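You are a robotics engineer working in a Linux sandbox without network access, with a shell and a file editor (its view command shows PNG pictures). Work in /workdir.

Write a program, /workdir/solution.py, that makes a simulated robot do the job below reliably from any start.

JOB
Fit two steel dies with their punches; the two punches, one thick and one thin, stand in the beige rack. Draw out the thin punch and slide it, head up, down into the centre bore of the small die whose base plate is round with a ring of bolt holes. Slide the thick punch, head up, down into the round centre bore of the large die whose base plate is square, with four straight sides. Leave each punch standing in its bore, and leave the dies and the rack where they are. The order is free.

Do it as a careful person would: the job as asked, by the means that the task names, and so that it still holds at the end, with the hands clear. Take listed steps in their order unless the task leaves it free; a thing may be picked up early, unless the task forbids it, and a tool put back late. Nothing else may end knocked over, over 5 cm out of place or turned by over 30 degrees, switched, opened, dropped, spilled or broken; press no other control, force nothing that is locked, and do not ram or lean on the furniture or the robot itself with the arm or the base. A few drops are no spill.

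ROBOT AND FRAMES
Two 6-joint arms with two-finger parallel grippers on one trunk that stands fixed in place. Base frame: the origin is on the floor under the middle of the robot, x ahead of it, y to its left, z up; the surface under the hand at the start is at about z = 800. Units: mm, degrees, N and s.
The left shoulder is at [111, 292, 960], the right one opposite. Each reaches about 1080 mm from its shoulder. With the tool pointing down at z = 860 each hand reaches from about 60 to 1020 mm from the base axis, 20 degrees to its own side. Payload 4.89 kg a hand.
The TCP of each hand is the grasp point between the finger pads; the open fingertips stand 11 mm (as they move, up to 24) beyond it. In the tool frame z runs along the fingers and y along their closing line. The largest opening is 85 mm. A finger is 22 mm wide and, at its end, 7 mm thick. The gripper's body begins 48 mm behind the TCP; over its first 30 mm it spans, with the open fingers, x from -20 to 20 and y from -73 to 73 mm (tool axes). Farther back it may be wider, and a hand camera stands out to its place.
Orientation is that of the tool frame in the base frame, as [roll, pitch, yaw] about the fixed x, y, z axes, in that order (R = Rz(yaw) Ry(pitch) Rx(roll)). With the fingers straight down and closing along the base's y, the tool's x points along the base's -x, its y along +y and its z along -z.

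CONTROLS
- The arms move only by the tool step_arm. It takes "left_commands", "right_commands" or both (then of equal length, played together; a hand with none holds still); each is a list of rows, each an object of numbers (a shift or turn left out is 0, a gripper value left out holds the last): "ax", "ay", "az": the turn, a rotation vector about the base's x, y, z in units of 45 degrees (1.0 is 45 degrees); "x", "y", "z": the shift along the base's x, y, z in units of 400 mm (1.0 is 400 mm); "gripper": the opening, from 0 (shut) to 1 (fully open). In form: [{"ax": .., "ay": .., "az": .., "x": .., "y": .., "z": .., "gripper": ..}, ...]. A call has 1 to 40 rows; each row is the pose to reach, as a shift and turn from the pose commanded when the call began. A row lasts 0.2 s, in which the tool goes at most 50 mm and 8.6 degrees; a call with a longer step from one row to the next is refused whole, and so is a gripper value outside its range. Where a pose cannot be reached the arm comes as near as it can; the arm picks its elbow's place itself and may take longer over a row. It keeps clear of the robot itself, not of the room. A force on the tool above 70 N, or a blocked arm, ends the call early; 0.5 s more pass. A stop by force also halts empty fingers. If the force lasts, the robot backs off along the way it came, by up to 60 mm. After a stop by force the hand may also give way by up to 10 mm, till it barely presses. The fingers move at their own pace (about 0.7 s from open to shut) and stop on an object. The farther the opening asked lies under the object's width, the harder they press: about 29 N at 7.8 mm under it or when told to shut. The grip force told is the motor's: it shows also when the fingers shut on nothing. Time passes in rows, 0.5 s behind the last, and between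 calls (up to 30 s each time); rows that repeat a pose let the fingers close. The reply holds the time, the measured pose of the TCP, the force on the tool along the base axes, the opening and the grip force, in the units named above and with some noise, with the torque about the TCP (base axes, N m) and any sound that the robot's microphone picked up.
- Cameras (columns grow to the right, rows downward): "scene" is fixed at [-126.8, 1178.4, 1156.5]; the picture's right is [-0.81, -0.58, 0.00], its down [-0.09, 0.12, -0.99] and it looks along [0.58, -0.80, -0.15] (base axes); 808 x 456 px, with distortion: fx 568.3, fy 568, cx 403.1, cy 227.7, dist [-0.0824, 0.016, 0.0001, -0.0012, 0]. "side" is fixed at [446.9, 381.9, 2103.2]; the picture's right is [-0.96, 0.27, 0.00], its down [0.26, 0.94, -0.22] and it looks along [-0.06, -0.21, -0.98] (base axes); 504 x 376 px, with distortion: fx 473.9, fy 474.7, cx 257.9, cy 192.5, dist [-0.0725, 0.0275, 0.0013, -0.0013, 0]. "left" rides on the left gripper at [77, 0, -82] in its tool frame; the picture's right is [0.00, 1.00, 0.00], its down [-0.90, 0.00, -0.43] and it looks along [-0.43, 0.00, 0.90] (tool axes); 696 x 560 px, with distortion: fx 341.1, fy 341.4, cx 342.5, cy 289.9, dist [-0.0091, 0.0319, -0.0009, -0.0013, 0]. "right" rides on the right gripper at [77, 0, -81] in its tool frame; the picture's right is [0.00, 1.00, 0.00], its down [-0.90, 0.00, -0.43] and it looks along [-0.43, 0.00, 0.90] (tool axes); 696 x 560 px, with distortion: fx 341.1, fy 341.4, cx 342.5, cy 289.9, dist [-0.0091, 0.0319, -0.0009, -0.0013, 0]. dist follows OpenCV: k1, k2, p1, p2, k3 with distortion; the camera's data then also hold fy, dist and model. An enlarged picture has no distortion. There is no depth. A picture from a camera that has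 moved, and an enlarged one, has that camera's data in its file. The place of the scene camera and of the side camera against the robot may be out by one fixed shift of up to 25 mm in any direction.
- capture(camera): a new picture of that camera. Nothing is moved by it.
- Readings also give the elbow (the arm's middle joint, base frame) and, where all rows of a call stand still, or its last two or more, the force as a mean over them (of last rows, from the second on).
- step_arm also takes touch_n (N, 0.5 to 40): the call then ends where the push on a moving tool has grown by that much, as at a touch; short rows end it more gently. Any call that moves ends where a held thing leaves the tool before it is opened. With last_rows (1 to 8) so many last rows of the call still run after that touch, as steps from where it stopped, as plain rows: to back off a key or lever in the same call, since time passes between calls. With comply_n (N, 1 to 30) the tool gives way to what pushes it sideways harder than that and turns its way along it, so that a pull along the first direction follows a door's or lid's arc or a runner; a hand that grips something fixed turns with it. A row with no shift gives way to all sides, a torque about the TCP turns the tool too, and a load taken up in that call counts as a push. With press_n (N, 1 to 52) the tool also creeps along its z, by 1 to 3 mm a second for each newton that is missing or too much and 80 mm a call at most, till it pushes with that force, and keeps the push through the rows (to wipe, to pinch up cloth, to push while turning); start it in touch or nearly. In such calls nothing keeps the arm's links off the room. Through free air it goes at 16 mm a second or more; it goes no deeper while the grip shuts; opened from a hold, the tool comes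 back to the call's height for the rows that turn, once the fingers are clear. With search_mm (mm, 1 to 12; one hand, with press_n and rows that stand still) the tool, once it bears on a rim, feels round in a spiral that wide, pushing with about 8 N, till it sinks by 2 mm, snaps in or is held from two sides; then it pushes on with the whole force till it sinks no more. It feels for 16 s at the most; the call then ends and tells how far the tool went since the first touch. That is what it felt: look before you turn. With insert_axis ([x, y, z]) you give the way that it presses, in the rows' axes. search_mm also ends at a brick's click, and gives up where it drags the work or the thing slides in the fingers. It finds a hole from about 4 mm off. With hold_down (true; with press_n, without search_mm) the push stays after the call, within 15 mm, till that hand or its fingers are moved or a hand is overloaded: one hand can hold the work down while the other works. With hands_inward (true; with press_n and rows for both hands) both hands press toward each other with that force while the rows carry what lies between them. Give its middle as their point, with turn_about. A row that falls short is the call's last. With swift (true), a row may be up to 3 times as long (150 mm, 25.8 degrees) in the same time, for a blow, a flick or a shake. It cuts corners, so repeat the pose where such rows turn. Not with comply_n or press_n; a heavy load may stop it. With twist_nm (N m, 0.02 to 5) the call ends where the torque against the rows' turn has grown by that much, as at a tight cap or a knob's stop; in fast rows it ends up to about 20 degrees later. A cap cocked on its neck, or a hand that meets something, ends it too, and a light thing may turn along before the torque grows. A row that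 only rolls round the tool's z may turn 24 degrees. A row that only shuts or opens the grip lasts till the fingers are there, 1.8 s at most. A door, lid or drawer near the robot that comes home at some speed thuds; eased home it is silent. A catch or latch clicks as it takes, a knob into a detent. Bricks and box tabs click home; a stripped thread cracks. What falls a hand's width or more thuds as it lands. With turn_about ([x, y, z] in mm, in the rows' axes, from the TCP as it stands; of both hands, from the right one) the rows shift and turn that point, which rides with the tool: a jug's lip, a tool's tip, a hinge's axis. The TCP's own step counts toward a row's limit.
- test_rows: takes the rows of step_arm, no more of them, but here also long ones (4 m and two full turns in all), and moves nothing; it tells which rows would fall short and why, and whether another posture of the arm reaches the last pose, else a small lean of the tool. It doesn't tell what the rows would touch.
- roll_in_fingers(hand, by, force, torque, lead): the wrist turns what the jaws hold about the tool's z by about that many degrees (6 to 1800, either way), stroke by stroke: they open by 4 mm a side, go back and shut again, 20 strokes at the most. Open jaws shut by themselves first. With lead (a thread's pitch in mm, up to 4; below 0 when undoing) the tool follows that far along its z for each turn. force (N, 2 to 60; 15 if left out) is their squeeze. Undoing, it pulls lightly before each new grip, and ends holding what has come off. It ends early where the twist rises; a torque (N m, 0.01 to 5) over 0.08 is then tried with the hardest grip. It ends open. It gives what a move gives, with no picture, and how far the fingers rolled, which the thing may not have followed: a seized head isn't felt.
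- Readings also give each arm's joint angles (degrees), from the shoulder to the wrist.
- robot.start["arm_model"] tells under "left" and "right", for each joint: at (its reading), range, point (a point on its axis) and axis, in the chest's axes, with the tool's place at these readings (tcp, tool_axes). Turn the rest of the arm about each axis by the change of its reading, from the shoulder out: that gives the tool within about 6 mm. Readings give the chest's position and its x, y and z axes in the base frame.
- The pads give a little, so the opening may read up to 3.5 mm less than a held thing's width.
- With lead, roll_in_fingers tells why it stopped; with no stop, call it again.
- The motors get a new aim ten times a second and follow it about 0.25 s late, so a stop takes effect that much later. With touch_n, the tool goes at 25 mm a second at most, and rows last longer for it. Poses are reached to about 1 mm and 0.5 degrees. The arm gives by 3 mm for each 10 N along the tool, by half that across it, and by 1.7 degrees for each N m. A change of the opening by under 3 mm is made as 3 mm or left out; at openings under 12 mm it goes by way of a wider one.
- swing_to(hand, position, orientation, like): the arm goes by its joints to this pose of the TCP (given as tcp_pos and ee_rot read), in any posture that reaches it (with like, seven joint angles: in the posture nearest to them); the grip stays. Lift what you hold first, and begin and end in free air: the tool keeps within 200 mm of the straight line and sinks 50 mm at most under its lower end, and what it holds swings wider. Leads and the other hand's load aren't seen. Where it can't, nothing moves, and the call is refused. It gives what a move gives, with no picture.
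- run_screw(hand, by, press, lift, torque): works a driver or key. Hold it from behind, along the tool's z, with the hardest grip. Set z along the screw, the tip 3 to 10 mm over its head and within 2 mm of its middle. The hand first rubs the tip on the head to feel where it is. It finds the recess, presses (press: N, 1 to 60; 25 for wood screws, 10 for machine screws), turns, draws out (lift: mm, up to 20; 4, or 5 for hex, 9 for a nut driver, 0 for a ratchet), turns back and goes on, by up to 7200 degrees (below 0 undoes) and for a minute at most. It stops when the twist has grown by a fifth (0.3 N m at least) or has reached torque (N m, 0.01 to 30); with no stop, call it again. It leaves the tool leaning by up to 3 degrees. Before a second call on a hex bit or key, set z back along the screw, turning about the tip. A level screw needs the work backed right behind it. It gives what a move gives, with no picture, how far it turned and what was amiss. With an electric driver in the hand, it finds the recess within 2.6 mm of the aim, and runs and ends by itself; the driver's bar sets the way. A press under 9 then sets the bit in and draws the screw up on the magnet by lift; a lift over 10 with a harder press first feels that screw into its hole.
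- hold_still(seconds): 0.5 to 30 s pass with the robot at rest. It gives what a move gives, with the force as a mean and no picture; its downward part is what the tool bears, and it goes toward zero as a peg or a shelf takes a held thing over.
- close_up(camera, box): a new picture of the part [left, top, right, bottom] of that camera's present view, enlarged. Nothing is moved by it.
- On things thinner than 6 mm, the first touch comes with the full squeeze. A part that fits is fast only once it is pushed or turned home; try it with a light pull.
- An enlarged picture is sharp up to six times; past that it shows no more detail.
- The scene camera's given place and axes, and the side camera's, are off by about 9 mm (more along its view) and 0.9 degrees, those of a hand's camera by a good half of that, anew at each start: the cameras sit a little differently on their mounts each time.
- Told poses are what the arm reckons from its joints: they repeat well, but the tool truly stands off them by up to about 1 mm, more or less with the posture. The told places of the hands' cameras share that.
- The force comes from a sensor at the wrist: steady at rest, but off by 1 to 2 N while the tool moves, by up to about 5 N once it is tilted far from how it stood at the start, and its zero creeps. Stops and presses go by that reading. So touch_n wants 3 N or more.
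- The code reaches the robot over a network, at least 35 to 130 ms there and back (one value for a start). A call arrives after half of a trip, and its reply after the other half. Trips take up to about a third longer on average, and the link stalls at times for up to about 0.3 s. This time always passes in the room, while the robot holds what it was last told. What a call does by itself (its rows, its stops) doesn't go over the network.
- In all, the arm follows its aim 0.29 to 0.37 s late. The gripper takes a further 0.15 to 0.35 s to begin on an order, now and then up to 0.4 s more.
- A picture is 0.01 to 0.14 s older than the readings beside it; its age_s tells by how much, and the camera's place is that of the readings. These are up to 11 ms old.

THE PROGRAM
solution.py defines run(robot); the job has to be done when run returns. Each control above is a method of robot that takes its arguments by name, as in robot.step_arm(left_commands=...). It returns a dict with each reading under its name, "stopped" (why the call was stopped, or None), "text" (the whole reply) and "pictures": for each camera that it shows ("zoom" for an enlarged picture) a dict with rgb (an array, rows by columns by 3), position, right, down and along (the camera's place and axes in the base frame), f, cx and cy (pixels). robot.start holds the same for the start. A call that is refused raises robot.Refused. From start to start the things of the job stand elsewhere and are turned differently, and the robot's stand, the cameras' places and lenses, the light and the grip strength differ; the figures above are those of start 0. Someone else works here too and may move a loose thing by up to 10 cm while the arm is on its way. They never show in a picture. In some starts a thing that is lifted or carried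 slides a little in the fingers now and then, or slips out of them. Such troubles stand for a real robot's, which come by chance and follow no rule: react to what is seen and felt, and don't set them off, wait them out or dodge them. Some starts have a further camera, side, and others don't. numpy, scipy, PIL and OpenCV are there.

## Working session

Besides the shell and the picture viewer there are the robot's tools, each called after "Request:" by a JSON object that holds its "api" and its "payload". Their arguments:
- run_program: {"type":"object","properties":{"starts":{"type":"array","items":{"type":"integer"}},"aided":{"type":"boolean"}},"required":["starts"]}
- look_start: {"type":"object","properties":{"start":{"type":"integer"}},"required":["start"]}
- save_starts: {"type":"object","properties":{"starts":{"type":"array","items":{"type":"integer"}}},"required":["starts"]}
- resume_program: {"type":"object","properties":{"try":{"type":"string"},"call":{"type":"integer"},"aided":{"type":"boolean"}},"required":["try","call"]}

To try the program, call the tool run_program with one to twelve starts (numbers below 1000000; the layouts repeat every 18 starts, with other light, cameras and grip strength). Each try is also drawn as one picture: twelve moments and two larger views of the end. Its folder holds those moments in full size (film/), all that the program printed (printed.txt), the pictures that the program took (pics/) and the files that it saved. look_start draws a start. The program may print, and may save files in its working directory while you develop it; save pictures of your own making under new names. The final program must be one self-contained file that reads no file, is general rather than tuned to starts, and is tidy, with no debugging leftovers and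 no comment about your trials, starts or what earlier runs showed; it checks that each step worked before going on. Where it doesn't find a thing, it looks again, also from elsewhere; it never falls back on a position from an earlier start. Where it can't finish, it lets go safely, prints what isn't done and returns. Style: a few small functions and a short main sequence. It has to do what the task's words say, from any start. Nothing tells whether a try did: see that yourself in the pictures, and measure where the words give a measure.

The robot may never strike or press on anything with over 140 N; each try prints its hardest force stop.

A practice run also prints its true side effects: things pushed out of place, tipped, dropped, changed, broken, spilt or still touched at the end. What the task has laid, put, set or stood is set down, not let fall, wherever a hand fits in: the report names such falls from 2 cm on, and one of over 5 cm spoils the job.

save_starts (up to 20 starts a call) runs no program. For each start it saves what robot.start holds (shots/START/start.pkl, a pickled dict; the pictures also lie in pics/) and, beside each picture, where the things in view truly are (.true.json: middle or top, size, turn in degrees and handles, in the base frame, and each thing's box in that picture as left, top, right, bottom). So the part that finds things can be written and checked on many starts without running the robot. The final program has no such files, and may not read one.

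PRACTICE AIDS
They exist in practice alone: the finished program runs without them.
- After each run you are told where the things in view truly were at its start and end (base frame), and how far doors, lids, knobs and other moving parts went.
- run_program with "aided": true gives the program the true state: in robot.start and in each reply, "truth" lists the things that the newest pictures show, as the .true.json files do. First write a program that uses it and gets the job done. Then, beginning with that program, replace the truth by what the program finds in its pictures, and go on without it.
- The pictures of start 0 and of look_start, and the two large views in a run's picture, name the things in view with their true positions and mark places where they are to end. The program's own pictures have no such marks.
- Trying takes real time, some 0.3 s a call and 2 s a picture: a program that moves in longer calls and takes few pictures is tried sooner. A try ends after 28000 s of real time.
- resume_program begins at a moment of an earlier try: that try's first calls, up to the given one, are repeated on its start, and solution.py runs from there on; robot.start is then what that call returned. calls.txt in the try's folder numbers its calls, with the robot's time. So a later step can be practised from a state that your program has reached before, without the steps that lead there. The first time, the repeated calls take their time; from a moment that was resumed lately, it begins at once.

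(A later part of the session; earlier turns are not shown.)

Request:
{"api": "run_program", "payload": {"starts": [31000,31001,31002,31003,31004,31005,31006,31007,31008]}}

```text
start 31000: the program ran to its end; ended at 178 s after 121 calls; force stops 0; side effects: none; picture: runs/016_start31000/film.png
truly, at the start (base frame, mm): thin punch middle [412.0, -130.0, 853.0], turned -90.0 degrees; 19b-110 die bore top [403.0, 138.0, 800.0], turned -66.0 degrees; thick punch middle [448.0, -130.0, 853.0], turned -90.0 degrees; 19b-410 die bore top [539.0, 369.0, 800.0], turned -41.0 degrees; small parts tray middle [535.0, -130.0, 810.0], turned -90.0 degrees; punch rack middle [430.0, -130.0, 818.0], turned -90.0 degrees; square-flanged die middle [548.0, 380.0, 828.0], turned -43.0 degrees; large hex die lock screw middle [777.0, 268.0, 844.0], turned to 0.0 degrees (shut 0.0, open 360.0); hex die insert middle [712.0, 285.0, 806.0], turned -90.0 degrees; large hex die middle [777.0, 268.0, 831.0], turned -93.0 degrees; stub punch bag middle [674.0, 60.0, 837.0], turned -90.0 degrees; small hex key middle [614.0, -325.0, 809.0], turned -90.0 degrees; punch blank bag middle [789.0, -7.0, 840.0], turned -90.0 degrees; small hex-bored die middle [844.0, 424.0, 822.0], turned -96.0 degrees; field meter middle [442.0, -320.0, 816.0], turned -90.0 degrees; large hex-bored die middle [732.0, 136.0, 828.0], turned -92.0 degrees
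truly, at the end (base frame, mm): thin punch middle [403.0, 138.0, 847.0], turned -90.0 degrees; 19b-110 die bore top [403.0, 138.0, 800.0], turned -66.0 degrees; thick punch middle [540.0, 369.0, 847.0], turned -88.0 degrees; square-flanged die middle [548.0, 380.0, 828.0], turned -43.0 degrees; hex die insert middle [712.0, 285.0, 806.0], turned -90.0 degrees; large hex die middle [777.0, 268.0, 831.0], turned -93.0 degrees; round-flanged die middle [413.0, 141.0, 822.0], turned -71.0 degrees; field meter's power key middle [380.0, -366.0, 832.0], slid to -0.0 (shut 0.0, open 2.0); large hex-bored die middle [732.0, 136.0, 828.0], turned -92.0 degrees; field meter middle [442.0, -320.0, 816.0], turned -90.0 degrees; large hex-bored die middle [812.0, 140.0, 828.0], turned -92.0 degrees; stub punch bag middle [674.0, 60.0, 837.0], turned -90.0 degrees; labelled insert pack middle [758.0, 59.0, 824.0], turned -90.0 degrees; carbide insert middle [380.0, -755.0, 836.0], slid to 0.0 (shut 0.0, open 10.0); small hex key middle [614.0, -325.0, 809.0], turned -90.0 degrees
truly, parts that move: large hex die lock screw turns from 0 (shut) to 360 (open) degrees: 0 at the start, 0 to 0 on the way, 0 at the end; field meter's power key slides from 0 (shut) to 2 (open) mm: -0 at the start, -0 to -0 on the way, -0 at the end; carbide insert slides from 0 (shut) to 10 (open) mm: 0 at the start, 0 to 0 on the way, 0 at the end
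The thin punch stands in the round die.
The thick punch stands in the square die.

start 31001: the program ran to its end; ended at 154 s after 97 calls; force stops 0; side effects: none; picture: runs/016_start31001/film.png
truly, at the start (base frame, mm): thin punch middle [362.0, -130.0, 853.0], turned -90.0 degrees; 19b-110 die bore top [372.0, 31.0, 800.0], turned -89.0 degrees; thick punch middle [398.0, -130.0, 853.0], turned -90.0 degrees; square-flanged die middle [467.0, 342.0, 828.0], turned -85.0 degrees; hex die insert middle [662.0, 285.0, 806.0], turned -90.0 degrees; large hex-bored die middle [682.0, 136.0, 828.0], turned -92.0 degrees; small hex key middle [564.0, -325.0, 809.0], turned -90.0 degrees; large hex die lock screw middle [727.0, 268.0, 844.0], turned to 0.0 degrees (shut 0.0, open 360.0); large hex die middle [727.0, 268.0, 831.0], turned -93.0 degrees; stub punch bag middle [624.0, 60.0, 837.0], turned -90.0 degrees; small parts tray middle [485.0, -130.0, 810.0], turned -90.0 degrees; round-flanged die middle [382.0, 30.0, 822.0], turned -95.0 degrees; field meter middle [392.0, -320.0, 816.0], turned -90.0 degrees; large hex key middle [678.0, -405.0, 812.0], turned -90.0 degrees; large hex-bored die middle [762.0, 140.0, 828.0], turned -92.0 degrees; labelled insert pack middle [708.0, 59.0, 824.0], turned -90.0 degrees
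truly, at the end (base frame, mm): thin punch middle [372.0, 31.0, 847.0], turned -90.0 degrees; 19b-110 die bore top [372.0, 31.0, 800.0], turned -89.0 degrees; thick punch middle [453.0, 340.0, 847.0], turned -90.0 degrees; square-flanged die middle [467.0, 342.0, 828.0], turned -85.0 degrees; hex die insert middle [662.0, 285.0, 806.0], turned -90.0 degrees; large hex die lock screw middle [727.0, 268.0, 844.0], turned to 0.0 degrees (shut 0.0, open 360.0); large hex die middle [727.0, 268.0, 831.0], turned -93.0 degrees; field meter's power key middle [330.0, -366.0, 832.0], slid to -0.0 (shut 0.0, open 2.0); large hex-bored die middle [682.0, 136.0, 828.0], turned -92.0 degrees; field meter middle [392.0, -320.0, 816.0], turned -90.0 degrees; round-flanged die middle [382.0, 30.0, 822.0], turned -95.0 degrees; small hex-bored die middle [794.0, 424.0, 822.0], turned -96.0 degrees; stub punch bag middle [624.0, 60.0, 837.0], turned -90.0 degrees; large hex-bored die middle [762.0, 140.0, 828.0], turned -92.0 degrees; small hex key middle [564.0, -325.0, 809.0], turned -90.0 degrees; labelled insert pack middle [708.0, 59.0, 824.0], turned -90.0 degrees
truly, parts that move: large hex die lock screw turns from 0 (shut) to 360 (open) degrees: 0 at the start, 0 to 0 on the way, 0 at the end; field meter's power key slides from 0 (shut) to 2 (open) mm: -0 at the start, -0 to -0 on the way, -0 at the end; carbide insert slides from 0 (shut) to 10 (open) mm: 0 at the start, 0 to 0 on the way, 0 at the end
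The thin punch stands in the round die.
The thick punch stands in the square die.

start 31002: the program ran to its end; ended at 139 s after 97 calls; force stops 0; side effects: none; picture: runs/016_start31002/film.png
truly, at the start (base frame, mm): thin punch middle [362.0, -180.0, 853.0], turned -90.0 degrees; 19b-110 die bore top [369.0, 16.0, 800.0], turned -95.0 degrees; thick punch middle [398.0, -180.0, 853.0], turned -90.0 degrees; 19b-410 die bore top [402.0, 137.0, 800.0], turned -11.0 degrees; square-flanged die middle [404.0, 151.0, 828.0], turned -12.0 degrees; small hex key middle [564.0, -375.0, 809.0], turned -90.0 degrees; large hex-bored die middle [682.0, 86.0, 828.0], turned -92.0 degrees; large hex die lock screw middle [727.0, 218.0, 844.0], turned to 0.0 degrees (shut 0.0, open 360.0); large hex key middle [678.0, -455.0, 812.0], turned -90.0 degrees; hex die insert middle [662.0, 235.0, 806.0], turned -90.0 degrees; large hex die middle [727.0, 218.0, 831.0], turned -93.0 degrees; stub punch bag middle [624.0, 10.0, 837.0], turned -90.0 degrees; round-flanged die middle [379.0, 14.0, 822.0], turned -101.0 degrees; large hex-bored die middle [762.0, 90.0, 828.0], turned -92.0 degrees; small parts tray middle [485.0, -180.0, 810.0], turned -90.0 degrees; labelled insert pack middle [708.0, 9.0, 824.0], turned -90.0 degrees
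truly, at the end (base frame, mm): thin punch middle [369.0, 16.0, 847.0], turned -90.0 degrees; 19b-110 die bore top [369.0, 16.0, 800.0], turned -95.0 degrees; thick punch middle [403.0, 137.0, 847.0], turned -90.0 degrees; square-flanged die middle [404.0, 151.0, 828.0], turned -12.0 degrees; round-flanged die middle [379.0, 14.0, 822.0], turned -101.0 degrees; stub punch bag middle [624.0, 10.0, 837.0], turned -90.0 degrees; field meter's power key middle [330.0, -416.0, 832.0], slid to -0.0 (shut 0.0, open 2.0); large hex-bored die middle [682.0, 86.0, 828.0], turned -92.0 degrees; hex die insert middle [662.0, 235.0, 806.0], turned -90.0 degrees; field meter middle [392.0, -370.0, 816.0], turned -90.0 degrees; punch rack middle [380.0, -180.0, 818.0], turned -90.0 degrees; large hex die lock screw middle [727.0, 218.0, 844.0], turned to 0.0 degrees (shut 0.0, open 360.0); large hex die middle [727.0, 218.0, 831.0], turned -93.0 degrees; small parts tray middle [485.0, -180.0, 810.0], turned -90.0 degrees; labelled insert pack middle [708.0, 9.0, 824.0], turned -90.0 degrees; small hex key middle [564.0, -375.0, 809.0], turned -90.0 degrees
truly, parts that move: large hex die lock screw turns from 0 (shut) to 360 (open) degrees: 0 at the start, 0 to 0 on the way, 0 at the end; field meter's power key slides from 0 (shut) to 2 (open) mm: -0 at the start, -0 to -0 on the way, -0 at the end
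The thin punch stands in the round die.
The thick punch stands in the square die.

start 31003: the program ran to its end; ended at 135 s after 91 calls; force stops 0; side effects: none; picture: runs/016_start31003/film.png
truly, at the start (base frame, mm): thin punch middle [462.0, -180.0, 853.0], turned -90.0 degrees; 19b-110 die bore top [454.0, -22.0, 800.0], turned -57.0 degrees; thick punch middle [498.0, -180.0, 853.0], turned -90.0 degrees; 19b-410 die bore top [461.0, 200.0, 800.0], turned -150.0 degrees; square-flanged die middle [469.0, 188.0, 828.0], turned -151.0 degrees; field meter middle [492.0, -370.0, 816.0], turned -90.0 degrees; hex die insert middle [762.0, 235.0, 806.0], turned -90.0 degrees; punch rack middle [480.0, -180.0, 818.0], turned -90.0 degrees; small hex key middle [664.0, -375.0, 809.0], turned -90.0 degrees; field meter's power key middle [430.0, -416.0, 832.0], slid to -0.0 (shut 0.0, open 2.0); large hex die lock screw middle [827.0, 218.0, 844.0], turned to 0.0 degrees (shut 0.0, open 360.0); small parts tray middle [585.0, -180.0, 810.0], turned -90.0 degrees; large hex die middle [827.0, 218.0, 831.0], turned -93.0 degrees; large hex-bored die middle [782.0, 86.0, 828.0], turned -92.0 degrees; round-flanged die middle [463.0, -17.0, 822.0], turned -63.0 degrees; stub punch bag middle [724.0, 10.0, 837.0], turned -90.0 degrees
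truly, at the end (base frame, mm): thin punch middle [454.0, -22.0, 847.0], turned -90.0 degrees; 19b-110 die bore top [454.0, -22.0, 800.0], turned -57.0 degrees; thick punch middle [461.0, 200.0, 847.0], turned -95.0 degrees; square-flanged die middle [469.0, 188.0, 828.0], turned -151.0 degrees; round-flanged die middle [463.0, -17.0, 822.0], turned -63.0 degrees; field meter's power key middle [430.0, -416.0, 832.0], slid to -0.0 (shut 0.0, open 2.0); hex die insert middle [762.0, 235.0, 806.0], turned -90.0 degrees; field meter middle [492.0, -370.0, 816.0], turned -90.0 degrees; large hex-bored die middle [782.0, 86.0, 828.0], turned -92.0 degrees; stub punch bag middle [724.0, 10.0, 837.0], turned -90.0 degrees; large hex die lock screw middle [827.0, 218.0, 844.0], turned to 0.0 degrees (shut 0.0, open 360.0); large hex die middle [827.0, 218.0, 831.0], turned -93.0 degrees; punch rack middle [480.0, -180.0, 818.0], turned -90.0 degrees
truly, parts that move: field meter's power key slides from 0 (shut) to 2 (open) mm: -0 at the start, -0 to -0 on the way, -0 at the end; large hex die lock screw turns from 0 (shut) to 360 (open) degrees: 0 at the start, 0 to 0 on the way, 0 at the end
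The thin punch stands in the round die.
The thick punch stands in the square die.

start 31004: the program ran to its end; ended at 144 s after 97 calls; force stops 0; side effects: none; picture: runs/016_start31004/film.png
truly, at the start (base frame, mm): thin punch middle [462.0, -180.0, 853.0], turned -90.0 degrees; 19b-110 die bore top [583.0, -46.0, 800.0], turned 38.0 degrees; thick punch middle [498.0, -180.0, 853.0], turned -90.0 degrees; 19b-410 die bore top [494.0, 300.0, 800.0], turned -114.0 degrees; punch rack middle [480.0, -180.0, 818.0], turned -90.0 degrees; field meter middle [492.0, -370.0, 816.0], turned -90.0 degrees; small parts tray middle [585.0, -180.0, 810.0], turned -90.0 degrees; field meter's power key middle [430.0, -416.0, 832.0], slid to -0.0 (shut 0.0, open 2.0); square-flanged die middle [507.0, 295.0, 828.0], turned -115.0 degrees; small hex key middle [664.0, -375.0, 809.0], turned -90.0 degrees; hex die insert middle [762.0, 235.0, 806.0], turned -90.0 degrees; round-flanged die middle [578.0, -38.0, 822.0], turned 32.0 degrees; large hex die lock screw middle [827.0, 218.0, 844.0], turned to 0.0 degrees (shut 0.0, open 360.0); large hex die middle [827.0, 218.0, 831.0], turned -93.0 degrees; large hex-bored die middle [782.0, 86.0, 828.0], turned -92.0 degrees; large hex key middle [778.0, -455.0, 812.0], turned -90.0 degrees
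truly, at the end (base frame, mm): thin punch middle [583.0, -46.0, 847.0], turned -91.0 degrees; 19b-110 die bore top [583.0, -46.0, 800.0], turned 38.0 degrees; thick punch middle [494.0, 300.0, 847.0], turned -90.0 degrees; square-flanged die middle [507.0, 295.0, 828.0], turned -115.0 degrees; field meter's power key middle [430.0, -416.0, 832.0], slid to -0.0 (shut 0.0, open 2.0); hex die insert middle [762.0, 235.0, 806.0], turned -90.0 degrees; field meter middle [492.0, -370.0, 816.0], turned -90.0 degrees; large hex die lock screw middle [827.0, 218.0, 844.0], turned to 0.0 degrees (shut 0.0, open 360.0); large hex die middle [827.0, 218.0, 831.0], turned -93.0 degrees; round-flanged die middle [578.0, -38.0, 822.0], turned 32.0 degrees; large hex-bored die middle [782.0, 86.0, 828.0], turned -92.0 degrees; stub punch bag middle [724.0, 10.0, 837.0], turned -90.0 degrees
truly, parts that move: field meter's power key slides from 0 (shut) to 2 (open) mm: -0 at the start, -0 to -0 on the way, -0 at the end; large hex die lock screw turns from 0 (shut) to 360 (open) degrees: 0 at the start, 0 to 0 on the way, 0 at the end
The thin punch stands in the round die.
The thick punch stands in the square die.

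start 31005: the program ran to its end; ended at 140 s after 91 calls; force stops 0; side effects: none; picture: runs/016_start31005/film.png
truly, at the start (base frame, mm): thin punch middle [412.0, -180.0, 853.0], turned -90.0 degrees; 19b-110 die bore top [418.0, 75.0, 800.0], turned 43.0 degrees; thick punch middle [448.0, -180.0, 853.0], turned -90.0 degrees; 19b-410 die bore top [538.0, 315.0, 800.0], turned -140.0 degrees; small parts tray middle [535.0, -180.0, 810.0], turned -90.0 degrees; punch rack middle [430.0, -180.0, 818.0], turned -90.0 degrees; small hex key middle [614.0, -375.0, 809.0], turned -90.0 degrees; field meter middle [442.0, -370.0, 816.0], turned -90.0 degrees; square-flanged die middle [547.0, 305.0, 828.0], turned -141.0 degrees; stub punch bag middle [674.0, 10.0, 837.0], turned -90.0 degrees; punch blank bag middle [789.0, -57.0, 840.0], turned -90.0 degrees; large hex key middle [728.0, -455.0, 812.0], turned -90.0 degrees; large hex die lock screw middle [777.0, 218.0, 844.0], turned to 0.0 degrees (shut 0.0, open 360.0); hex die insert middle [712.0, 235.0, 806.0], turned -90.0 degrees; field meter's power key middle [380.0, -416.0, 832.0], slid to -0.0 (shut 0.0, open 2.0); large hex die middle [777.0, 218.0, 831.0], turned -93.0 degrees
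truly, at the end (base frame, mm): thin punch middle [418.0, 75.0, 847.0], turned -90.0 degrees; 19b-110 die bore top [418.0, 75.0, 800.0], turned 43.0 degrees; thick punch middle [538.0, 315.0, 847.0], turned -90.0 degrees; square-flanged die middle [547.0, 305.0, 828.0], turned -141.0 degrees; hex die insert middle [712.0, 235.0, 806.0], turned -90.0 degrees; large hex die lock screw middle [777.0, 218.0, 844.0], turned to 0.0 degrees (shut 0.0, open 360.0); large hex die middle [777.0, 218.0, 831.0], turned -93.0 degrees; round-flanged die middle [412.0, 83.0, 822.0], turned 38.0 degrees; field meter's power key middle [380.0, -416.0, 832.0], slid to -0.0 (shut 0.0, open 2.0); large hex-bored die middle [732.0, 86.0, 828.0], turned -92.0 degrees; field meter middle [442.0, -370.0, 816.0], turned -90.0 degrees; small hex-bored die middle [844.0, 374.0, 822.0], turned -96.0 degrees; large hex-bored die middle [812.0, 90.0, 828.0], turned -92.0 degrees; stub punch bag middle [674.0, 10.0, 837.0], turned -90.0 degrees; marker pen middle [884.0, 221.0, 805.0], turned -48.0 degrees; small round-bored die middle [903.0, 373.0, 822.0], turned -96.0 degrees
truly, parts that move: large hex die lock screw turns from 0 (shut) to 360 (open) degrees: 0 at the start, 0 to 0 on the way, 0 at the end; field meter's power key slides from 0 (shut) to 2 (open) mm: -0 at the start, -0 to -0 on the way, -0 at the end
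The thin punch stands in the round die.
The thick punch stands in the square die.

start 31006: the program ran to its end; ended at 181 s after 121 calls; force stops 0; side effects: none; picture: runs/016_start31006/film.png
truly, at the start (base frame, mm): thin punch middle [462.0, -180.0, 853.0], turned -90.0 degrees; 19b-110 die bore top [420.0, 115.0, 800.0], turned 20.0 degrees; thick punch middle [498.0, -180.0, 853.0], turned -90.0 degrees; 19b-410 die bore top [608.0, 122.0, 800.0], turned 116.0 degrees; square-flanged die middle [596.0, 115.0, 828.0], turned 114.0 degrees; field meter middle [492.0, -370.0, 816.0], turned -90.0 degrees; small hex key middle [664.0, -375.0, 809.0], turned -90.0 degrees; field meter's power key middle [430.0, -416.0, 832.0], slid to -0.0 (shut 0.0, open 2.0); small parts tray middle [585.0, -180.0, 810.0], turned -90.0 degrees; punch rack middle [480.0, -180.0, 818.0], turned -90.0 degrees; round-flanged die middle [417.0, 125.0, 822.0], turned 15.0 degrees; hex die insert middle [762.0, 235.0, 806.0], turned -90.0 degrees; large hex key middle [778.0, -455.0, 812.0], turned -90.0 degrees; large hex die lock screw middle [827.0, 218.0, 844.0], turned to 0.0 degrees (shut 0.0, open 360.0); large hex die middle [827.0, 218.0, 831.0], turned -93.0 degrees; large hex-bored die middle [782.0, 86.0, 828.0], turned -92.0 degrees
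truly, at the end (base frame, mm): thin punch middle [420.0, 115.0, 847.0], turned -90.0 degrees; 19b-110 die bore top [420.0, 115.0, 800.0], turned 20.0 degrees; thick punch middle [608.0, 121.0, 847.0], turned -77.0 degrees; 19b-410 die bore top [608.0, 122.0, 800.0], turned 116.0 degrees; square-flanged die middle [596.0, 115.0, 828.0], turned 114.0 degrees; large hex-bored die middle [782.0, 86.0, 828.0], turned -92.0 degrees; stub punch bag middle [724.0, 10.0, 837.0], turned -90.0 degrees; round-flanged die middle [417.0, 125.0, 822.0], turned 15.0 degrees; hex die insert middle [762.0, 235.0, 806.0], turned -90.0 degrees; large hex die lock screw middle [827.0, 218.0, 844.0], turned to 0.0 degrees (shut 0.0, open 360.0); large hex die middle [827.0, 218.0, 831.0], turned -93.0 degrees; labelled insert pack middle [808.0, 9.0, 824.0], turned -90.0 degrees; large hex-bored die middle [862.0, 90.0, 828.0], turned -92.0 degrees; punch blank bag middle [839.0, -57.0, 840.0], turned -90.0 degrees; field meter's power key middle [430.0, -416.0, 832.0], slid to -0.0 (shut 0.0, open 2.0); stepped die bag middle [887.0, -53.0, 855.0], turned -90.0 degrees
truly, parts that move: field meter's power key slides from 0 (shut) to 2 (open) mm: -0 at the start, -0 to -0 on the way, -0 at the end; large hex die lock screw turns from 0 (shut) to 360 (open) degrees: 0 at the start, 0 to 0 on the way, 0 at the end
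The thin punch stands in the round die.
The thick punch stands in the square die.

start 31007: the program ran to its end; ended at 153 s after 97 calls; force stops 0; side effects: none; picture: runs/016_start31007/film.png
truly, at the start (base frame, mm): thin punch middle [412.0, -80.0, 853.0], turned -90.0 degrees; 19b-110 die bore top [402.0, 284.0, 800.0], turned 25.0 degrees; thick punch middle [448.0, -80.0, 853.0], turned -90.0 degrees; small parts tray middle [535.0, -80.0, 810.0], turned -90.0 degrees; punch rack middle [430.0, -80.0, 818.0], turned -90.0 degrees; stub punch bag middle [674.0, 110.0, 837.0], turned -90.0 degrees; square-flanged die middle [583.0, 366.0, 828.0], turned -69.0 degrees; punch blank bag middle [789.0, 43.0, 840.0], turned -90.0 degrees; small hex key middle [614.0, -275.0, 809.0], turned -90.0 degrees; labelled insert pack middle [758.0, 109.0, 824.0], turned -90.0 degrees; field meter middle [442.0, -270.0, 816.0], turned -90.0 degrees; large hex-bored die middle [732.0, 186.0, 828.0], turned -92.0 degrees; stepped die bag middle [837.0, 47.0, 855.0], turned -90.0 degrees; hex die insert middle [712.0, 335.0, 806.0], turned -90.0 degrees; round-flanged die middle [399.0, 293.0, 822.0], turned 20.0 degrees; large hex die lock screw middle [777.0, 318.0, 844.0], turned to 0.0 degrees (shut 0.0, open 360.0)
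truly, at the end (base frame, mm): thin punch middle [402.0, 284.0, 847.0], turned -90.0 degrees; 19b-110 die bore top [402.0, 284.0, 800.0], turned 25.0 degrees; thick punch middle [570.0, 361.0, 847.0], turned -88.0 degrees; square-flanged die middle [583.0, 366.0, 828.0], turned -69.0 degrees; hex die insert middle [712.0, 335.0, 806.0], turned -90.0 degrees; round-flanged die middle [399.0, 293.0, 822.0], turned 20.0 degrees; large hex die lock screw middle [777.0, 318.0, 844.0], turned to 0.0 degrees (shut 0.0, open 360.0); large hex die middle [777.0, 318.0, 831.0], turned -93.0 degrees; large hex-bored die middle [732.0, 186.0, 828.0], turned -92.0 degrees; large hex-bored die middle [812.0, 190.0, 828.0], turned -92.0 degrees; small hex-bored die middle [844.0, 474.0, 822.0], turned -96.0 degrees; stub punch bag middle [674.0, 110.0, 837.0], turned -90.0 degrees; field meter's power key middle [380.0, -316.0, 832.0], slid to -0.0 (shut 0.0, open 2.0); marker pen middle [884.0, 321.0, 805.0], turned -48.0 degrees; labelled insert pack middle [758.0, 109.0, 824.0], turned -90.0 degrees; field meter middle [442.0, -270.0, 816.0], turned -90.0 degrees
truly, parts that move: large hex die lock screw turns from 0 (shut) to 360 (open) degrees: 0 at the start, 0 to 0 on the way, 0 at the end; press ram slides from 0 (shut) to 40 (open) mm: 0 at the start, 0 to 0 on the way, 0 at the end; field meter's power key slides from 0 (shut) to 2 (open) mm: -0 at the start, -0 to -0 on the way, -0 at the end
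The thin punch stands in the round die.
The thick punch stands in the square die.

start 31008: the program ran to its end; ended at 149 s after 97 calls; force stops 0; side effects: none; picture: runs/016_start31008/film.png
truly, at the start (base frame, mm): thin punch middle [462.0, -130.0, 853.0], turned -90.0 degrees; 19b-110 die bore top [546.0, 87.0, 800.0], turned -10.0 degrees; thick punch middle [498.0, -130.0, 853.0], turned -90.0 degrees; 19b-410 die bore top [619.0, 326.0, 800.0], turned 43.0 degrees; round-flanged die middle [549.0, 97.0, 822.0], turned -15.0 degrees; square-flanged die middle [609.0, 336.0, 828.0], turned 41.0 degrees; punch rack middle [480.0, -130.0, 818.0], turned -90.0 degrees; small parts tray middle [585.0, -130.0, 810.0], turned -90.0 degrees; hex die insert middle [762.0, 285.0, 806.0], turned -90.0 degrees; large hex-bored die middle [782.0, 136.0, 828.0], turned -92.0 degrees; stub punch bag middle [724.0, 60.0, 837.0], turned -90.0 degrees; field meter middle [492.0, -320.0, 816.0], turned -90.0 degrees; small hex key middle [665.0, -325.0, 809.0], turned -90.0 degrees; large hex die lock screw middle [827.0, 268.0, 844.0], turned to 0.0 degrees (shut 0.0, open 360.0); large hex die middle [827.0, 268.0, 831.0], turned -93.0 degrees; field meter's power key middle [430.0, -366.0, 832.0], slid to -0.0 (shut 0.0, open 2.0)
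truly, at the end (base frame, mm): thin punch middle [546.0, 87.0, 847.0], turned -91.0 degrees; 19b-110 die bore top [546.0, 87.0, 800.0], turned -10.0 degrees; thick punch middle [619.0, 326.0, 847.0], turned -87.0 degrees; square-flanged die middle [609.0, 336.0, 828.0], turned 41.0 degrees; hex die insert middle [762.0, 285.0, 806.0], turned -90.0 degrees; large hex die lock screw middle [827.0, 268.0, 844.0], turned to 0.0 degrees (shut 0.0, open 360.0); large hex die middle [827.0, 268.0, 831.0], turned -93.0 degrees; large hex-bored die middle [782.0, 136.0, 828.0], turned -92.0 degrees; round-flanged die middle [549.0, 97.0, 822.0], turned -15.0 degrees; field meter's power key middle [430.0, -366.0, 832.0], slid to -0.0 (shut 0.0, open 2.0); small hex-bored die middle [894.0, 424.0, 822.0], turned -96.0 degrees; large hex-bored die middle [862.0, 140.0, 828.0], turned -92.0 degrees; stub punch bag middle [724.0, 60.0, 837.0], turned -90.0 degrees; marker pen middle [934.0, 271.0, 805.0], turned -48.0 degrees; field meter middle [492.0, -320.0, 816.0], turned -90.0 degrees; labelled insert pack middle [808.0, 59.0, 824.0], turned -90.0 degrees
truly, parts that move: large hex die lock screw turns from 0 (shut) to 360 (open) degrees: 0 at the start, 0 to 0 on the way, 0 at the end; field meter's power key slides from 0 (shut) to 2 (open) mm: -0 at the start, -0 to -0 on the way, -0 at the end
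The thin punch stands in the round die.
The thick punch stands in the square die.
```

Request:
{"api": "run_program", "payload": {"starts": [31009,31010,31011,31012,31013,31014,31015,31016,31017]}}

```text
start 31009: the program ran to its end; ended at 145 s after 93 calls; force stops 0; side effects: none; picture: runs/017_start31009/film.png
truly, at the start (base frame, mm): thin punch middle [412.0, -130.0, 853.0], turned -90.0 degrees; 19b-110 die bore top [529.0, 93.0, 800.0], turned -67.0 degrees; thick punch middle [448.0, -130.0, 853.0], turned -90.0 degrees; square-flanged die middle [514.0, 272.0, 828.0], turned 152.0 degrees; small parts tray middle [535.0, -130.0, 810.0], turned -90.0 degrees; small hex key middle [614.0, -325.0, 809.0], turned -90.0 degrees; punch rack middle [430.0, -130.0, 818.0], turned -90.0 degrees; hex die insert middle [712.0, 285.0, 806.0], turned -90.0 degrees; punch blank bag middle [789.0, -7.0, 840.0], turned -90.0 degrees; stub punch bag middle [674.0, 60.0, 837.0], turned -90.0 degrees; large hex die lock screw middle [777.0, 268.0, 844.0], turned to 0.0 degrees (shut 0.0, open 360.0); field meter middle [442.0, -320.0, 816.0], turned -90.0 degrees; large hex key middle [728.0, -405.0, 812.0], turned -90.0 degrees; large hex die middle [777.0, 268.0, 831.0], turned -93.0 degrees; round-flanged die middle [539.0, 96.0, 822.0], turned -72.0 degrees; large hex-bored die middle [732.0, 136.0, 828.0], turned -92.0 degrees
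truly, at the end (base frame, mm): thin punch middle [529.0, 93.0, 847.0], turned -84.0 degrees; 19b-110 die bore top [529.0, 93.0, 800.0], turned -67.0 degrees; thick punch middle [520.0, 285.0, 847.0], turned -90.0 degrees; square-flanged die middle [514.0, 272.0, 828.0], turned 152.0 degrees; round-flanged die middle [539.0, 96.0, 822.0], turned -72.0 degrees; hex die insert middle [712.0, 285.0, 806.0], turned -90.0 degrees; large hex die lock screw middle [777.0, 268.0, 844.0], turned to 0.0 degrees (shut 0.0, open 360.0); large hex die middle [777.0, 268.0, 831.0], turned -93.0 degrees; large hex-bored die middle [732.0, 136.0, 828.0], turned -92.0 degrees; field meter's power key middle [380.0, -366.0, 832.0], slid to -0.0 (shut 0.0, open 2.0); stub punch bag middle [674.0, 60.0, 837.0], turned -90.0 degrees; field meter middle [442.0, -320.0, 816.0], turned -90.0 degrees; large hex-bored die middle [812.0, 140.0, 828.0], turned -92.0 degrees; labelled insert pack middle [758.0, 59.0, 824.0], turned -90.0 degrees; small hex-bored die middle [844.0, 424.0, 822.0], turned -96.0 degrees; marker pen middle [884.0, 271.0, 805.0], turned -48.0 degrees
truly, parts that move: large hex die lock screw turns from 0 (shut) to 360 (open) degrees: 0 at the start, 0 to 0 on the way, 0 at the end; field meter's power key slides from 0 (shut) to 2 (open) mm: -0 at the start, -0 to -0 on the way, -0 at the end
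The thin punch stands in the round die.
The thick punch stands in the square die.

start 31010: the program ran to its end; ended at 137 s after 91 calls; force stops 0; side effects: none; picture: runs/017_start31010/film.png
truly, at the start (base frame, mm): thin punch middle [412.0, -180.0, 853.0], turned -90.0 degrees; 19b-110 die bore top [375.0, 56.0, 800.0], turned 127.0 degrees; thick punch middle [448.0, -180.0, 853.0], turned -90.0 degrees; 19b-410 die bore top [359.0, 235.0, 800.0], turned -176.0 degrees; small hex key middle [614.0, -375.0, 809.0], turned -90.0 degrees; small parts tray middle [535.0, -180.0, 810.0], turned -90.0 degrees; large hex key middle [728.0, -455.0, 812.0], turned -90.0 degrees; field meter middle [442.0, -370.0, 816.0], turned -90.0 degrees; punch rack middle [430.0, -180.0, 818.0], turned -90.0 degrees; square-flanged die middle [361.0, 221.0, 828.0], turned -177.0 degrees; punch blank bag middle [789.0, -57.0, 840.0], turned -90.0 degrees; field meter's power key middle [380.0, -416.0, 832.0], slid to -0.0 (shut 0.0, open 2.0); hex die insert middle [712.0, 235.0, 806.0], turned -90.0 degrees; stub punch bag middle [674.0, 10.0, 837.0], turned -90.0 degrees; large hex die lock screw middle [777.0, 218.0, 844.0], turned to 0.0 degrees (shut 0.0, open 360.0); large hex die middle [777.0, 218.0, 831.0], turned -93.0 degrees
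truly, at the end (base frame, mm): thin punch middle [375.0, 56.0, 847.0], turned -90.0 degrees; 19b-110 die bore top [375.0, 56.0, 800.0], turned 127.0 degrees; thick punch middle [359.0, 235.0, 847.0], turned -88.0 degrees; square-flanged die middle [361.0, 221.0, 828.0], turned -177.0 degrees; round-flanged die middle [366.0, 51.0, 822.0], turned 121.0 degrees; field meter's power key middle [380.0, -416.0, 832.0], slid to -0.0 (shut 0.0, open 2.0); field meter middle [442.0, -370.0, 816.0], turned -90.0 degrees; small hex key middle [614.0, -375.0, 809.0], turned -90.0 degrees
truly, parts that move: field meter's power key slides from 0 (shut) to 2 (open) mm: -0 at the start, -0 to -0 on the way, -0 at the end; large hex die lock screw turns from 0 (shut) to 360 (open) degrees: 0 at the start, 0 to 0 on the way, 0 at the end
The thin punch stands in the round die.
The thick punch stands in the square die.

start 31011: the program ran to its end; ended at 139 s after 91 calls; force stops 0; side effects: none; picture: runs/017_start31011/film.png
truly, at the start (base frame, mm): thin punch middle [462.0, -180.0, 853.0], turned -90.0 degrees; 19b-110 die bore top [425.0, -6.0, 800.0], turned 93.0 degrees; thick punch middle [498.0, -180.0, 853.0], turned -90.0 degrees; 19b-410 die bore top [620.0, 129.0, 800.0], turned 83.0 degrees; field meter middle [492.0, -370.0, 816.0], turned -90.0 degrees; small hex key middle [664.0, -375.0, 809.0], turned -90.0 degrees; small parts tray middle [585.0, -180.0, 810.0], turned -90.0 degrees; square-flanged die middle [606.0, 130.0, 828.0], turned 81.0 degrees; punch rack middle [480.0, -180.0, 818.0], turned -90.0 degrees; field meter's power key middle [430.0, -416.0, 832.0], slid to -0.0 (shut 0.0, open 2.0); large hex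 key middle [778.0, -455.0, 812.0], turned -90.0 degrees; round-flanged die middle [415.0, -6.0, 822.0], turned 88.0 degrees; hex die insert middle [762.0, 235.0, 806.0], turned -90.0 degrees; large hex-bored die middle [782.0, 86.0, 828.0], turned -92.0 degrees; large hex die lock screw middle [827.0, 218.0, 844.0], turned to 0.0 degrees (shut 0.0, open 360.0); large hex die middle [827.0, 218.0, 831.0], turned -93.0 degrees
truly, at the end (base frame, mm): thin punch middle [425.0, -6.0, 847.0], turned -90.0 degrees; 19b-110 die bore top [425.0, -6.0, 800.0], turned 93.0 degrees; thick punch middle [620.0, 129.0, 847.0], turned -90.0 degrees; square-flanged die middle [606.0, 130.0, 828.0], turned 81.0 degrees; large hex-bored die middle [782.0, 86.0, 828.0], turned -92.0 degrees; stub punch bag middle [724.0, 10.0, 837.0], turned -90.0 degrees; hex die insert middle [762.0, 235.0, 806.0], turned -90.0 degrees; large hex die middle [827.0, 218.0, 831.0], turned -93.0 degrees; labelled insert pack middle [808.0, 9.0, 824.0], turned -90.0 degrees; large hex-bored die middle [862.0, 90.0, 828.0], turned -92.0 degrees; round-flanged die middle [415.0, -6.0, 822.0], turned 88.0 degrees; punch blank bag middle [839.0, -57.0, 840.0], turned -90.0 degrees; field meter's power key middle [430.0, -416.0, 832.0], slid to -0.0 (shut 0.0, open 2.0); stepped die bag middle [887.0, -53.0, 855.0], turned -90.0 degrees; field meter middle [492.0, -370.0, 816.0], turned -90.0 degrees; small parts tray middle [585.0, -180.0, 810.0], turned -90.0 degrees
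truly, parts that move: field meter's power key slides from 0 (shut) to 2 (open) mm: -0 at the start, -0 to -0 on the way, -0 at the end; large hex die lock screw turns from 0 (shut) to 360 (open) degrees: 0 at the start, 0 to 0 on the way, 0 at the end
The thin punch stands in the round die.
The thick punch stands in the square die.

start 31012: the program ran to its end; ended at 154 s after 103 calls; force stops 0; side effects: none; picture: runs/017_start31012/film.png
truly, at the start (base frame, mm): thin punch middle [362.0, -130.0, 853.0], turned -90.0 degrees; 19b-110 die bore top [338.0, 105.0, 800.0], turned 36.0 degrees; thick punch middle [398.0, -130.0, 853.0], turned -90.0 degrees; 19b-410 die bore top [467.0, 298.0, 800.0], turned -44.0 degrees; square-flanged die middle [476.0, 308.0, 828.0], turned -46.0 degrees; small hex key middle [564.0, -325.0, 809.0], turned -90.0 degrees; large hex die lock screw middle [727.0, 268.0, 844.0], turned to 0.0 degrees (shut 0.0, open 360.0); small parts tray middle [485.0, -130.0, 810.0], turned -90.0 degrees; hex die insert middle [662.0, 285.0, 806.0], turned -90.0 degrees; large hex die middle [727.0, 268.0, 831.0], turned -93.0 degrees; large hex key middle [678.0, -405.0, 812.0], turned -90.0 degrees; punch blank bag middle [739.0, -7.0, 840.0], turned -90.0 degrees; stub punch bag middle [624.0, 60.0, 837.0], turned -90.0 degrees; punch rack middle [380.0, -130.0, 818.0], turned -90.0 degrees; large hex-bored die middle [682.0, 136.0, 828.0], turned -92.0 degrees; stepped die bag middle [787.0, -3.0, 855.0], turned -90.0 degrees
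truly, at the end (base frame, mm): thin punch middle [338.0, 105.0, 847.0], turned -91.0 degrees; 19b-110 die bore top [338.0, 105.0, 800.0], turned 36.0 degrees; thick punch middle [467.0, 298.0, 847.0], turned -89.0 degrees; square-flanged die middle [476.0, 308.0, 828.0], turned -46.0 degrees; hex die insert middle [662.0, 285.0, 806.0], turned -90.0 degrees; round-flanged die middle [333.0, 114.0, 822.0], turned 30.0 degrees; large hex die lock screw middle [727.0, 268.0, 844.0], turned to 0.0 degrees (shut 0.0, open 360.0); large hex die middle [727.0, 268.0, 831.0], turned -93.0 degrees; large hex-bored die middle [682.0, 136.0, 828.0], turned -92.0 degrees; field meter's power key middle [330.0, -366.0, 832.0], slid to -0.0 (shut 0.0, open 2.0); stub punch bag middle [624.0, 60.0, 837.0], turned -90.0 degrees; field meter middle [392.0, -320.0, 816.0], turned -90.0 degrees; large hex-bored die middle [762.0, 140.0, 828.0], turned -92.0 degrees; labelled insert pack middle [708.0, 59.0, 824.0], turned -90.0 degrees; small hex-bored die middle [794.0, 424.0, 822.0], turned -96.0 degrees; small hex key middle [564.0, -325.0, 809.0], turned -90.0 degrees
truly, parts that move: large hex die lock screw turns from 0 (shut) to 360 (open) degrees: 0 at the start, 0 to 0 on the way, 0 at the end; field meter's power key slides from 0 (shut) to 2 (open) mm: -0 at the start, -0 to -0 on the way, -0 at the end
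The thin punch stands in the round die.
The thick punch stands in the square die.

start 31013: the program ran to its end; ended at 137 s after 91 calls; force stops 0; side effects: none; picture: runs/017_start31013/film.png
truly, at the start (base frame, mm): thin punch middle [462.0, -180.0, 853.0], turned -90.0 degrees; 19b-110 die bore top [607.0, -48.0, 800.0], turned -17.0 degrees; thick punch middle [498.0, -180.0, 853.0], turned -90.0 degrees; square-flanged die middle [536.0, 132.0, 828.0], turned 165.0 degrees; round-flanged die middle [611.0, -39.0, 822.0], turned -23.0 degrees; stub punch bag middle [724.0, 10.0, 837.0], turned -90.0 degrees; large hex-bored die middle [782.0, 86.0, 828.0], turned -92.0 degrees; small hex key middle [664.0, -375.0, 809.0], turned -90.0 degrees; hex die insert middle [762.0, 235.0, 806.0], turned -90.0 degrees; field meter middle [492.0, -370.0, 816.0], turned -90.0 degrees; small parts tray middle [585.0, -180.0, 810.0], turned -90.0 degrees; large hex die lock screw middle [827.0, 218.0, 844.0], turned to 0.0 degrees (shut 0.0, open 360.0); large hex key middle [778.0, -455.0, 812.0], turned -90.0 degrees; labelled insert pack middle [808.0, 9.0, 824.0], turned -90.0 degrees; large hex die middle [827.0, 218.0, 831.0], turned -93.0 degrees; punch rack middle [480.0, -180.0, 818.0], turned -90.0 degrees
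truly, at the end (base frame, mm): thin punch middle [607.0, -49.0, 847.0], turned -90.0 degrees; 19b-110 die bore top [607.0, -48.0, 800.0], turned -17.0 degrees; thick punch middle [539.0, 146.0, 847.0], turned -91.0 degrees; square-flanged die middle [536.0, 132.0, 828.0], turned 165.0 degrees; round-flanged die middle [611.0, -39.0, 822.0], turned -23.0 degrees; large hex-bored die middle [782.0, 86.0, 828.0], turned -92.0 degrees; stub punch bag middle [724.0, 10.0, 837.0], turned -90.0 degrees; hex die insert middle [762.0, 235.0, 806.0], turned -90.0 degrees; field meter's power key middle [430.0, -416.0, 832.0], slid to -0.0 (shut 0.0, open 2.0); large hex die lock screw middle [827.0, 218.0, 844.0], turned to 0.0 degrees (shut 0.0, open 360.0); large hex die middle [827.0, 218.0, 831.0], turned -93.0 degrees; labelled insert pack middle [808.0, 9.0, 824.0], turned -90.0 degrees; field meter middle [492.0, -370.0, 816.0], turned -90.0 degrees; large hex-bored die middle [862.0, 90.0, 828.0], turned -92.0 degrees; punch blank bag middle [839.0, -57.0, 840.0], turned -90.0 degrees; punch rack middle [480.0, -180.0, 818.0], turned -90.0 degrees
truly, parts that move: large hex die lock screw turns from 0 (shut) to 360 (open) degrees: 0 at the start, 0 to 0 on the way, 0 at the end; field meter's power key slides from 0 (shut) to 2 (open) mm: -0 at the start, -0 to -0 on the way, -0 at the end
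The thin punch stands in the round die.
The thick punch stands in the square die.

start 31014: the program ran to its end; ended at 141 s after 93 calls; force stops 0; side effects: none; picture: runs/017_start31014/film.png
truly, at the start (base frame, mm): thin punch middle [462.0, -80.0, 853.0], turned -90.0 degrees; 19b-110 die bore top [448.0, 187.0, 800.0], turned -113.0 degrees; thick punch middle [498.0, -80.0, 853.0], turned -90.0 degrees; square-flanged die middle [556.0, 382.0, 828.0], turned 176.0 degrees; punch rack middle [480.0, -80.0, 818.0], turned -90.0 degrees; small parts tray middle [585.0, -80.0, 810.0], turned -90.0 degrees; field meter middle [492.0, -270.0, 816.0], turned -90.0 degrees; round-flanged die middle [457.0, 182.0, 822.0], turned -118.0 degrees; small hex key middle [665.0, -275.0, 809.0], turned -90.0 degrees; hex die insert middle [762.0, 335.0, 806.0], turned -90.0 degrees; field meter's power key middle [430.0, -316.0, 832.0], slid to -0.0 (shut 0.0, open 2.0); large hex die lock screw middle [827.0, 318.0, 844.0], turned to 0.0 degrees (shut 0.0, open 360.0); large hex die middle [827.0, 318.0, 831.0], turned -93.0 degrees; large hex-bored die middle [782.0, 186.0, 828.0], turned -92.0 degrees; stub punch bag middle [724.0, 110.0, 837.0], turned -90.0 degrees; large hex key middle [778.0, -355.0, 812.0], turned -90.0 degrees
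truly, at the end (base frame, mm): thin punch middle [448.0, 187.0, 847.0], turned -89.0 degrees; 19b-110 die bore top [448.0, 187.0, 800.0], turned -113.0 degrees; thick punch middle [556.0, 396.0, 847.0], turned -91.0 degrees; square-flanged die middle [556.0, 382.0, 828.0], turned 176.0 degrees; hex die insert middle [762.0, 335.0, 806.0], turned -90.0 degrees; round-flanged die middle [457.0, 182.0, 822.0], turned -118.0 degrees; large hex die lock screw middle [827.0, 318.0, 844.0], turned to 0.0 degrees (shut 0.0, open 360.0); large hex die middle [827.0, 318.0, 831.0], turned -93.0 degrees; large hex-bored die middle [782.0, 186.0, 828.0], turned -92.0 degrees; field meter's power key middle [430.0, -316.0, 832.0], slid to -0.0 (shut 0.0, open 2.0); small hex-bored die middle [894.0, 474.0, 822.0], turned -96.0 degrees; stub punch bag middle [724.0, 110.0, 837.0], turned -90.0 degrees; field meter middle [492.0, -270.0, 816.0], turned -90.0 degrees; carbide insert middle [430.0, -705.0, 836.0], slid to 0.0 (shut 0.0, open 10.0); large hex-bored die middle [862.0, 190.0, 828.0], turned -92.0 degrees; press ram middle [520.0, -835.0, 1012.0], slid to 0.0 (shut 0.0, open 40.0)
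truly, parts that move: field meter's power key slides from 0 (shut) to 2 (open) mm: -0 at the start, -0 to -0 on the way, -0 at the end; large hex die lock screw turns from 0 (shut) to 360 (open) degrees: 0 at the start, 0 to 0 on the way, 0 at the end; carbide insert slides from 0 (shut) to 10 (open) mm: 0 at the start, 0 to 0 on the way, 0 at the end; press ram slides from 0 (shut) to 40 (open) mm: 0 at the start, 0 to 0 on the way, 0 at the end
The thin punch stands in the round die.
The thick punch stands in the square die.

start 31015: the program ran to its end; ended at 147 s after 91 calls; force stops 0; side effects: none; picture: runs/017_start31015/film.png
truly, at the start (base frame, mm): thin punch middle [362.0, -130.0, 853.0], turned -90.0 degrees; 19b-110 die bore top [318.0, 18.0, 800.0], turned -129.0 degrees; thick punch middle [398.0, -130.0, 853.0], turned -90.0 degrees; small parts tray middle [485.0, -130.0, 810.0], turned -90.0 degrees; square-flanged die middle [499.0, 262.0, 828.0], turned 101.0 degrees; small hex key middle [564.0, -325.0, 809.0], turned -90.0 degrees; punch rack middle [380.0, -130.0, 818.0], turned -90.0 degrees; field meter middle [392.0, -320.0, 816.0], turned -90.0 degrees; stub punch bag middle [624.0, 60.0, 837.0], turned -90.0 degrees; punch blank bag middle [739.0, -7.0, 840.0], turned -90.0 degrees; hex die insert middle [662.0, 285.0, 806.0], turned -90.0 degrees; large hex key middle [678.0, -405.0, 812.0], turned -90.0 degrees; large hex die lock screw middle [727.0, 268.0, 844.0], turned to 0.0 degrees (shut 0.0, open 360.0); field meter's power key middle [330.0, -366.0, 832.0], slid to -0.0 (shut 0.0, open 2.0); large hex die middle [727.0, 268.0, 831.0], turned -93.0 degrees; large hex-bored die middle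 [682.0, 136.0, 828.0], turned -92.0 degrees
truly, at the end (base frame, mm): thin punch middle [318.0, 17.0, 847.0], turned -92.0 degrees; 19b-110 die bore top [318.0, 18.0, 800.0], turned -129.0 degrees; thick punch middle [512.0, 266.0, 847.0], turned -90.0 degrees; square-flanged die middle [499.0, 262.0, 828.0], turned 101.0 degrees; hex die insert middle [662.0, 285.0, 806.0], turned -90.0 degrees; large hex die lock screw middle [727.0, 268.0, 844.0], turned to 0.0 degrees (shut 0.0, open 360.0); large hex die middle [727.0, 268.0, 831.0], turned -93.0 degrees; large hex-bored die middle [682.0, 136.0, 828.0], turned -92.0 degrees; stub punch bag middle [624.0, 60.0, 837.0], turned -90.0 degrees; large hex-bored die middle [762.0, 140.0, 828.0], turned -92.0 degrees; field meter's power key middle [330.0, -366.0, 832.0], slid to -0.0 (shut 0.0, open 2.0); labelled insert pack middle [708.0, 59.0, 824.0], turned -90.0 degrees; field meter middle [392.0, -320.0, 816.0], turned -90.0 degrees; round-flanged die middle [325.0, 11.0, 822.0], turned -135.0 degrees; small hex-bored die middle [794.0, 424.0, 822.0], turned -96.0 degrees; marker pen middle [834.0, 271.0, 805.0], turned -48.0 degrees
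truly, parts that move: large hex die lock screw turns from 0 (shut) to 360 (open) degrees: 0 at the start, 0 to 0 on the way, 0 at the end; field meter's power key slides from 0 (shut) to 2 (open) mm: -0 at the start, -0 to -0 on the way, -0 at the end; carbide insert slides from 0 (shut) to 10 (open) mm: 0 at the start, 0 to 0 on the way, 0 at the end
The thin punch stands in the round die.
The thick punch stands in the square die.

start 31016: the program ran to its end; ended at 161 s after 103 calls; force stops 0; side effects: none; picture: runs/017_start31016/film.png
truly, at the start (base frame, mm): thin punch middle [362.0, -180.0, 853.0], turned -90.0 degrees; 19b-110 die bore top [337.0, 93.0, 800.0], turned 27.0 degrees; thick punch middle [398.0, -180.0, 853.0], turned -90.0 degrees; square-flanged die middle [499.0, 245.0, 828.0], turned -162.0 degrees; small parts tray middle [485.0, -180.0, 810.0], turned -90.0 degrees; punch rack middle [380.0, -180.0, 818.0], turned -90.0 degrees; small hex key middle [564.0, -375.0, 809.0], turned -90.0 degrees; field meter middle [392.0, -370.0, 816.0], turned -90.0 degrees; hex die insert middle [662.0, 235.0, 806.0], turned -90.0 degrees; large hex die lock screw middle [727.0, 218.0, 844.0], turned to 0.0 degrees (shut 0.0, open 360.0); large hex die middle [727.0, 218.0, 831.0], turned -93.0 degrees; large hex-bored die middle [682.0, 86.0, 828.0], turned -92.0 degrees; round-flanged die middle [333.0, 102.0, 822.0], turned 21.0 degrees; stub punch bag middle [624.0, 10.0, 837.0], turned -90.0 degrees; large hex key middle [678.0, -455.0, 812.0], turned -90.0 degrees; punch blank bag middle [739.0, -57.0, 840.0], turned -90.0 degrees
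truly, at the end (base frame, mm): thin punch middle [337.0, 93.0, 847.0], turned -90.0 degrees; 19b-110 die bore top [337.0, 93.0, 800.0], turned 27.0 degrees; thick punch middle [494.0, 258.0, 847.0], turned -90.0 degrees; square-flanged die middle [499.0, 245.0, 828.0], turned -162.0 degrees; hex die insert middle [662.0, 235.0, 806.0], turned -90.0 degrees; large hex die lock screw middle [727.0, 218.0, 844.0], turned to 0.0 degrees (shut 0.0, open 360.0); large hex die middle [727.0, 218.0, 831.0], turned -93.0 degrees; round-flanged die middle [333.0, 102.0, 822.0], turned 21.0 degrees; large hex-bored die middle [682.0, 86.0, 828.0], turned -92.0 degrees; field meter's power key middle [330.0, -416.0, 832.0], slid to -0.0 (shut 0.0, open 2.0); field meter middle [392.0, -370.0, 816.0], turned -90.0 degrees; stub punch bag middle [624.0, 10.0, 837.0], turned -90.0 degrees; large hex-bored die middle [762.0, 90.0, 828.0], turned -92.0 degrees; small hex-bored die middle [794.0, 374.0, 822.0], turned -96.0 degrees; labelled insert pack middle [708.0, 9.0, 824.0], turned -90.0 degrees; small hex key middle [564.0, -375.0, 809.0], turned -90.0 degrees
truly, parts that move: large hex die lock screw turns from 0 (shut) to 360 (open) degrees: 0 at the start, 0 to 0 on the way, 0 at the end; field meter's power key slides from 0 (shut) to 2 (open) mm: -0 at the start, -0 to -0 on the way, -0 at the end
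The thin punch stands in the round die.
The thick punch stands in the square die.

start 31017: the program ran to its end; ended at 136 s after 91 calls; force stops 0; side effects: none; picture: runs/017_start31017/film.png
truly, at the start (base frame, mm): thin punch middle [412.0, -130.0, 853.0], turned -90.0 degrees; 19b-110 die bore top [366.0, 133.0, 800.0], turned -80.0 degrees; thick punch middle [448.0, -130.0, 853.0], turned -90.0 degrees; 19b-410 die bore top [420.0, 300.0, 800.0], turned -38.0 degrees; large hex die lock screw middle [777.0, 268.0, 844.0], turned to 0.0 degrees (shut 0.0, open 360.0); hex die insert middle [712.0, 285.0, 806.0], turned -90.0 degrees; large hex die middle [777.0, 268.0, 831.0], turned -93.0 degrees; small hex-bored die middle [844.0, 424.0, 822.0], turned -96.0 degrees; small parts tray middle [535.0, -130.0, 810.0], turned -90.0 degrees; small round-bored die middle [903.0, 423.0, 822.0], turned -96.0 degrees; punch rack middle [430.0, -130.0, 818.0], turned -90.0 degrees; large hex-bored die middle [732.0, 136.0, 828.0], turned -92.0 degrees; marker pen middle [884.0, 271.0, 805.0], turned -48.0 degrees; small hex key middle [614.0, -325.0, 809.0], turned -90.0 degrees; stub punch bag middle [674.0, 60.0, 837.0], turned -90.0 degrees; punch blank bag middle [789.0, -7.0, 840.0], turned -90.0 degrees
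truly, at the end (base frame, mm): thin punch middle [366.0, 133.0, 847.0], turned -89.0 degrees; 19b-110 die bore top [366.0, 133.0, 800.0], turned -80.0 degrees; thick punch middle [420.0, 301.0, 847.0], turned -81.0 degrees; square-flanged die middle [428.0, 311.0, 828.0], turned -39.0 degrees; round-flanged die middle [376.0, 134.0, 822.0], turned -86.0 degrees; field meter's power key middle [380.0, -366.0, 832.0], slid to -0.0 (shut 0.0, open 2.0); hex die insert middle [712.0, 285.0, 806.0], turned -90.0 degrees; field meter middle [442.0, -320.0, 816.0], turned -90.0 degrees; large hex die lock screw middle [777.0, 268.0, 844.0], turned to 0.0 degrees (shut 0.0, open 360.0); large hex-bored die middle [732.0, 136.0, 828.0], turned -92.0 degrees; large hex die middle [777.0, 268.0, 831.0], turned -93.0 degrees; stub punch bag middle [674.0, 60.0, 837.0], turned -90.0 degrees; carbide insert middle [380.0, -755.0, 836.0], slid to 0.0 (shut 0.0, open 10.0); small hex key middle [614.0, -325.0, 809.0], turned -90.0 degrees
truly, parts that move: large hex die lock screw turns from 0 (shut) to 360 (open) degrees: 0 at the start, 0 to 0 on the way, 0 at the end; field meter's power key slides from 0 (shut) to 2 (open) mm: -0 at the start, -0 to -0 on the way, -0 at the end; carbide insert slides from 0 (shut) to 10 (open) mm: 0 at the start, 0 to 0 on the way, 0 at the end
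The thin punch stands in the round die.
The thick punch stands in the square die.
```

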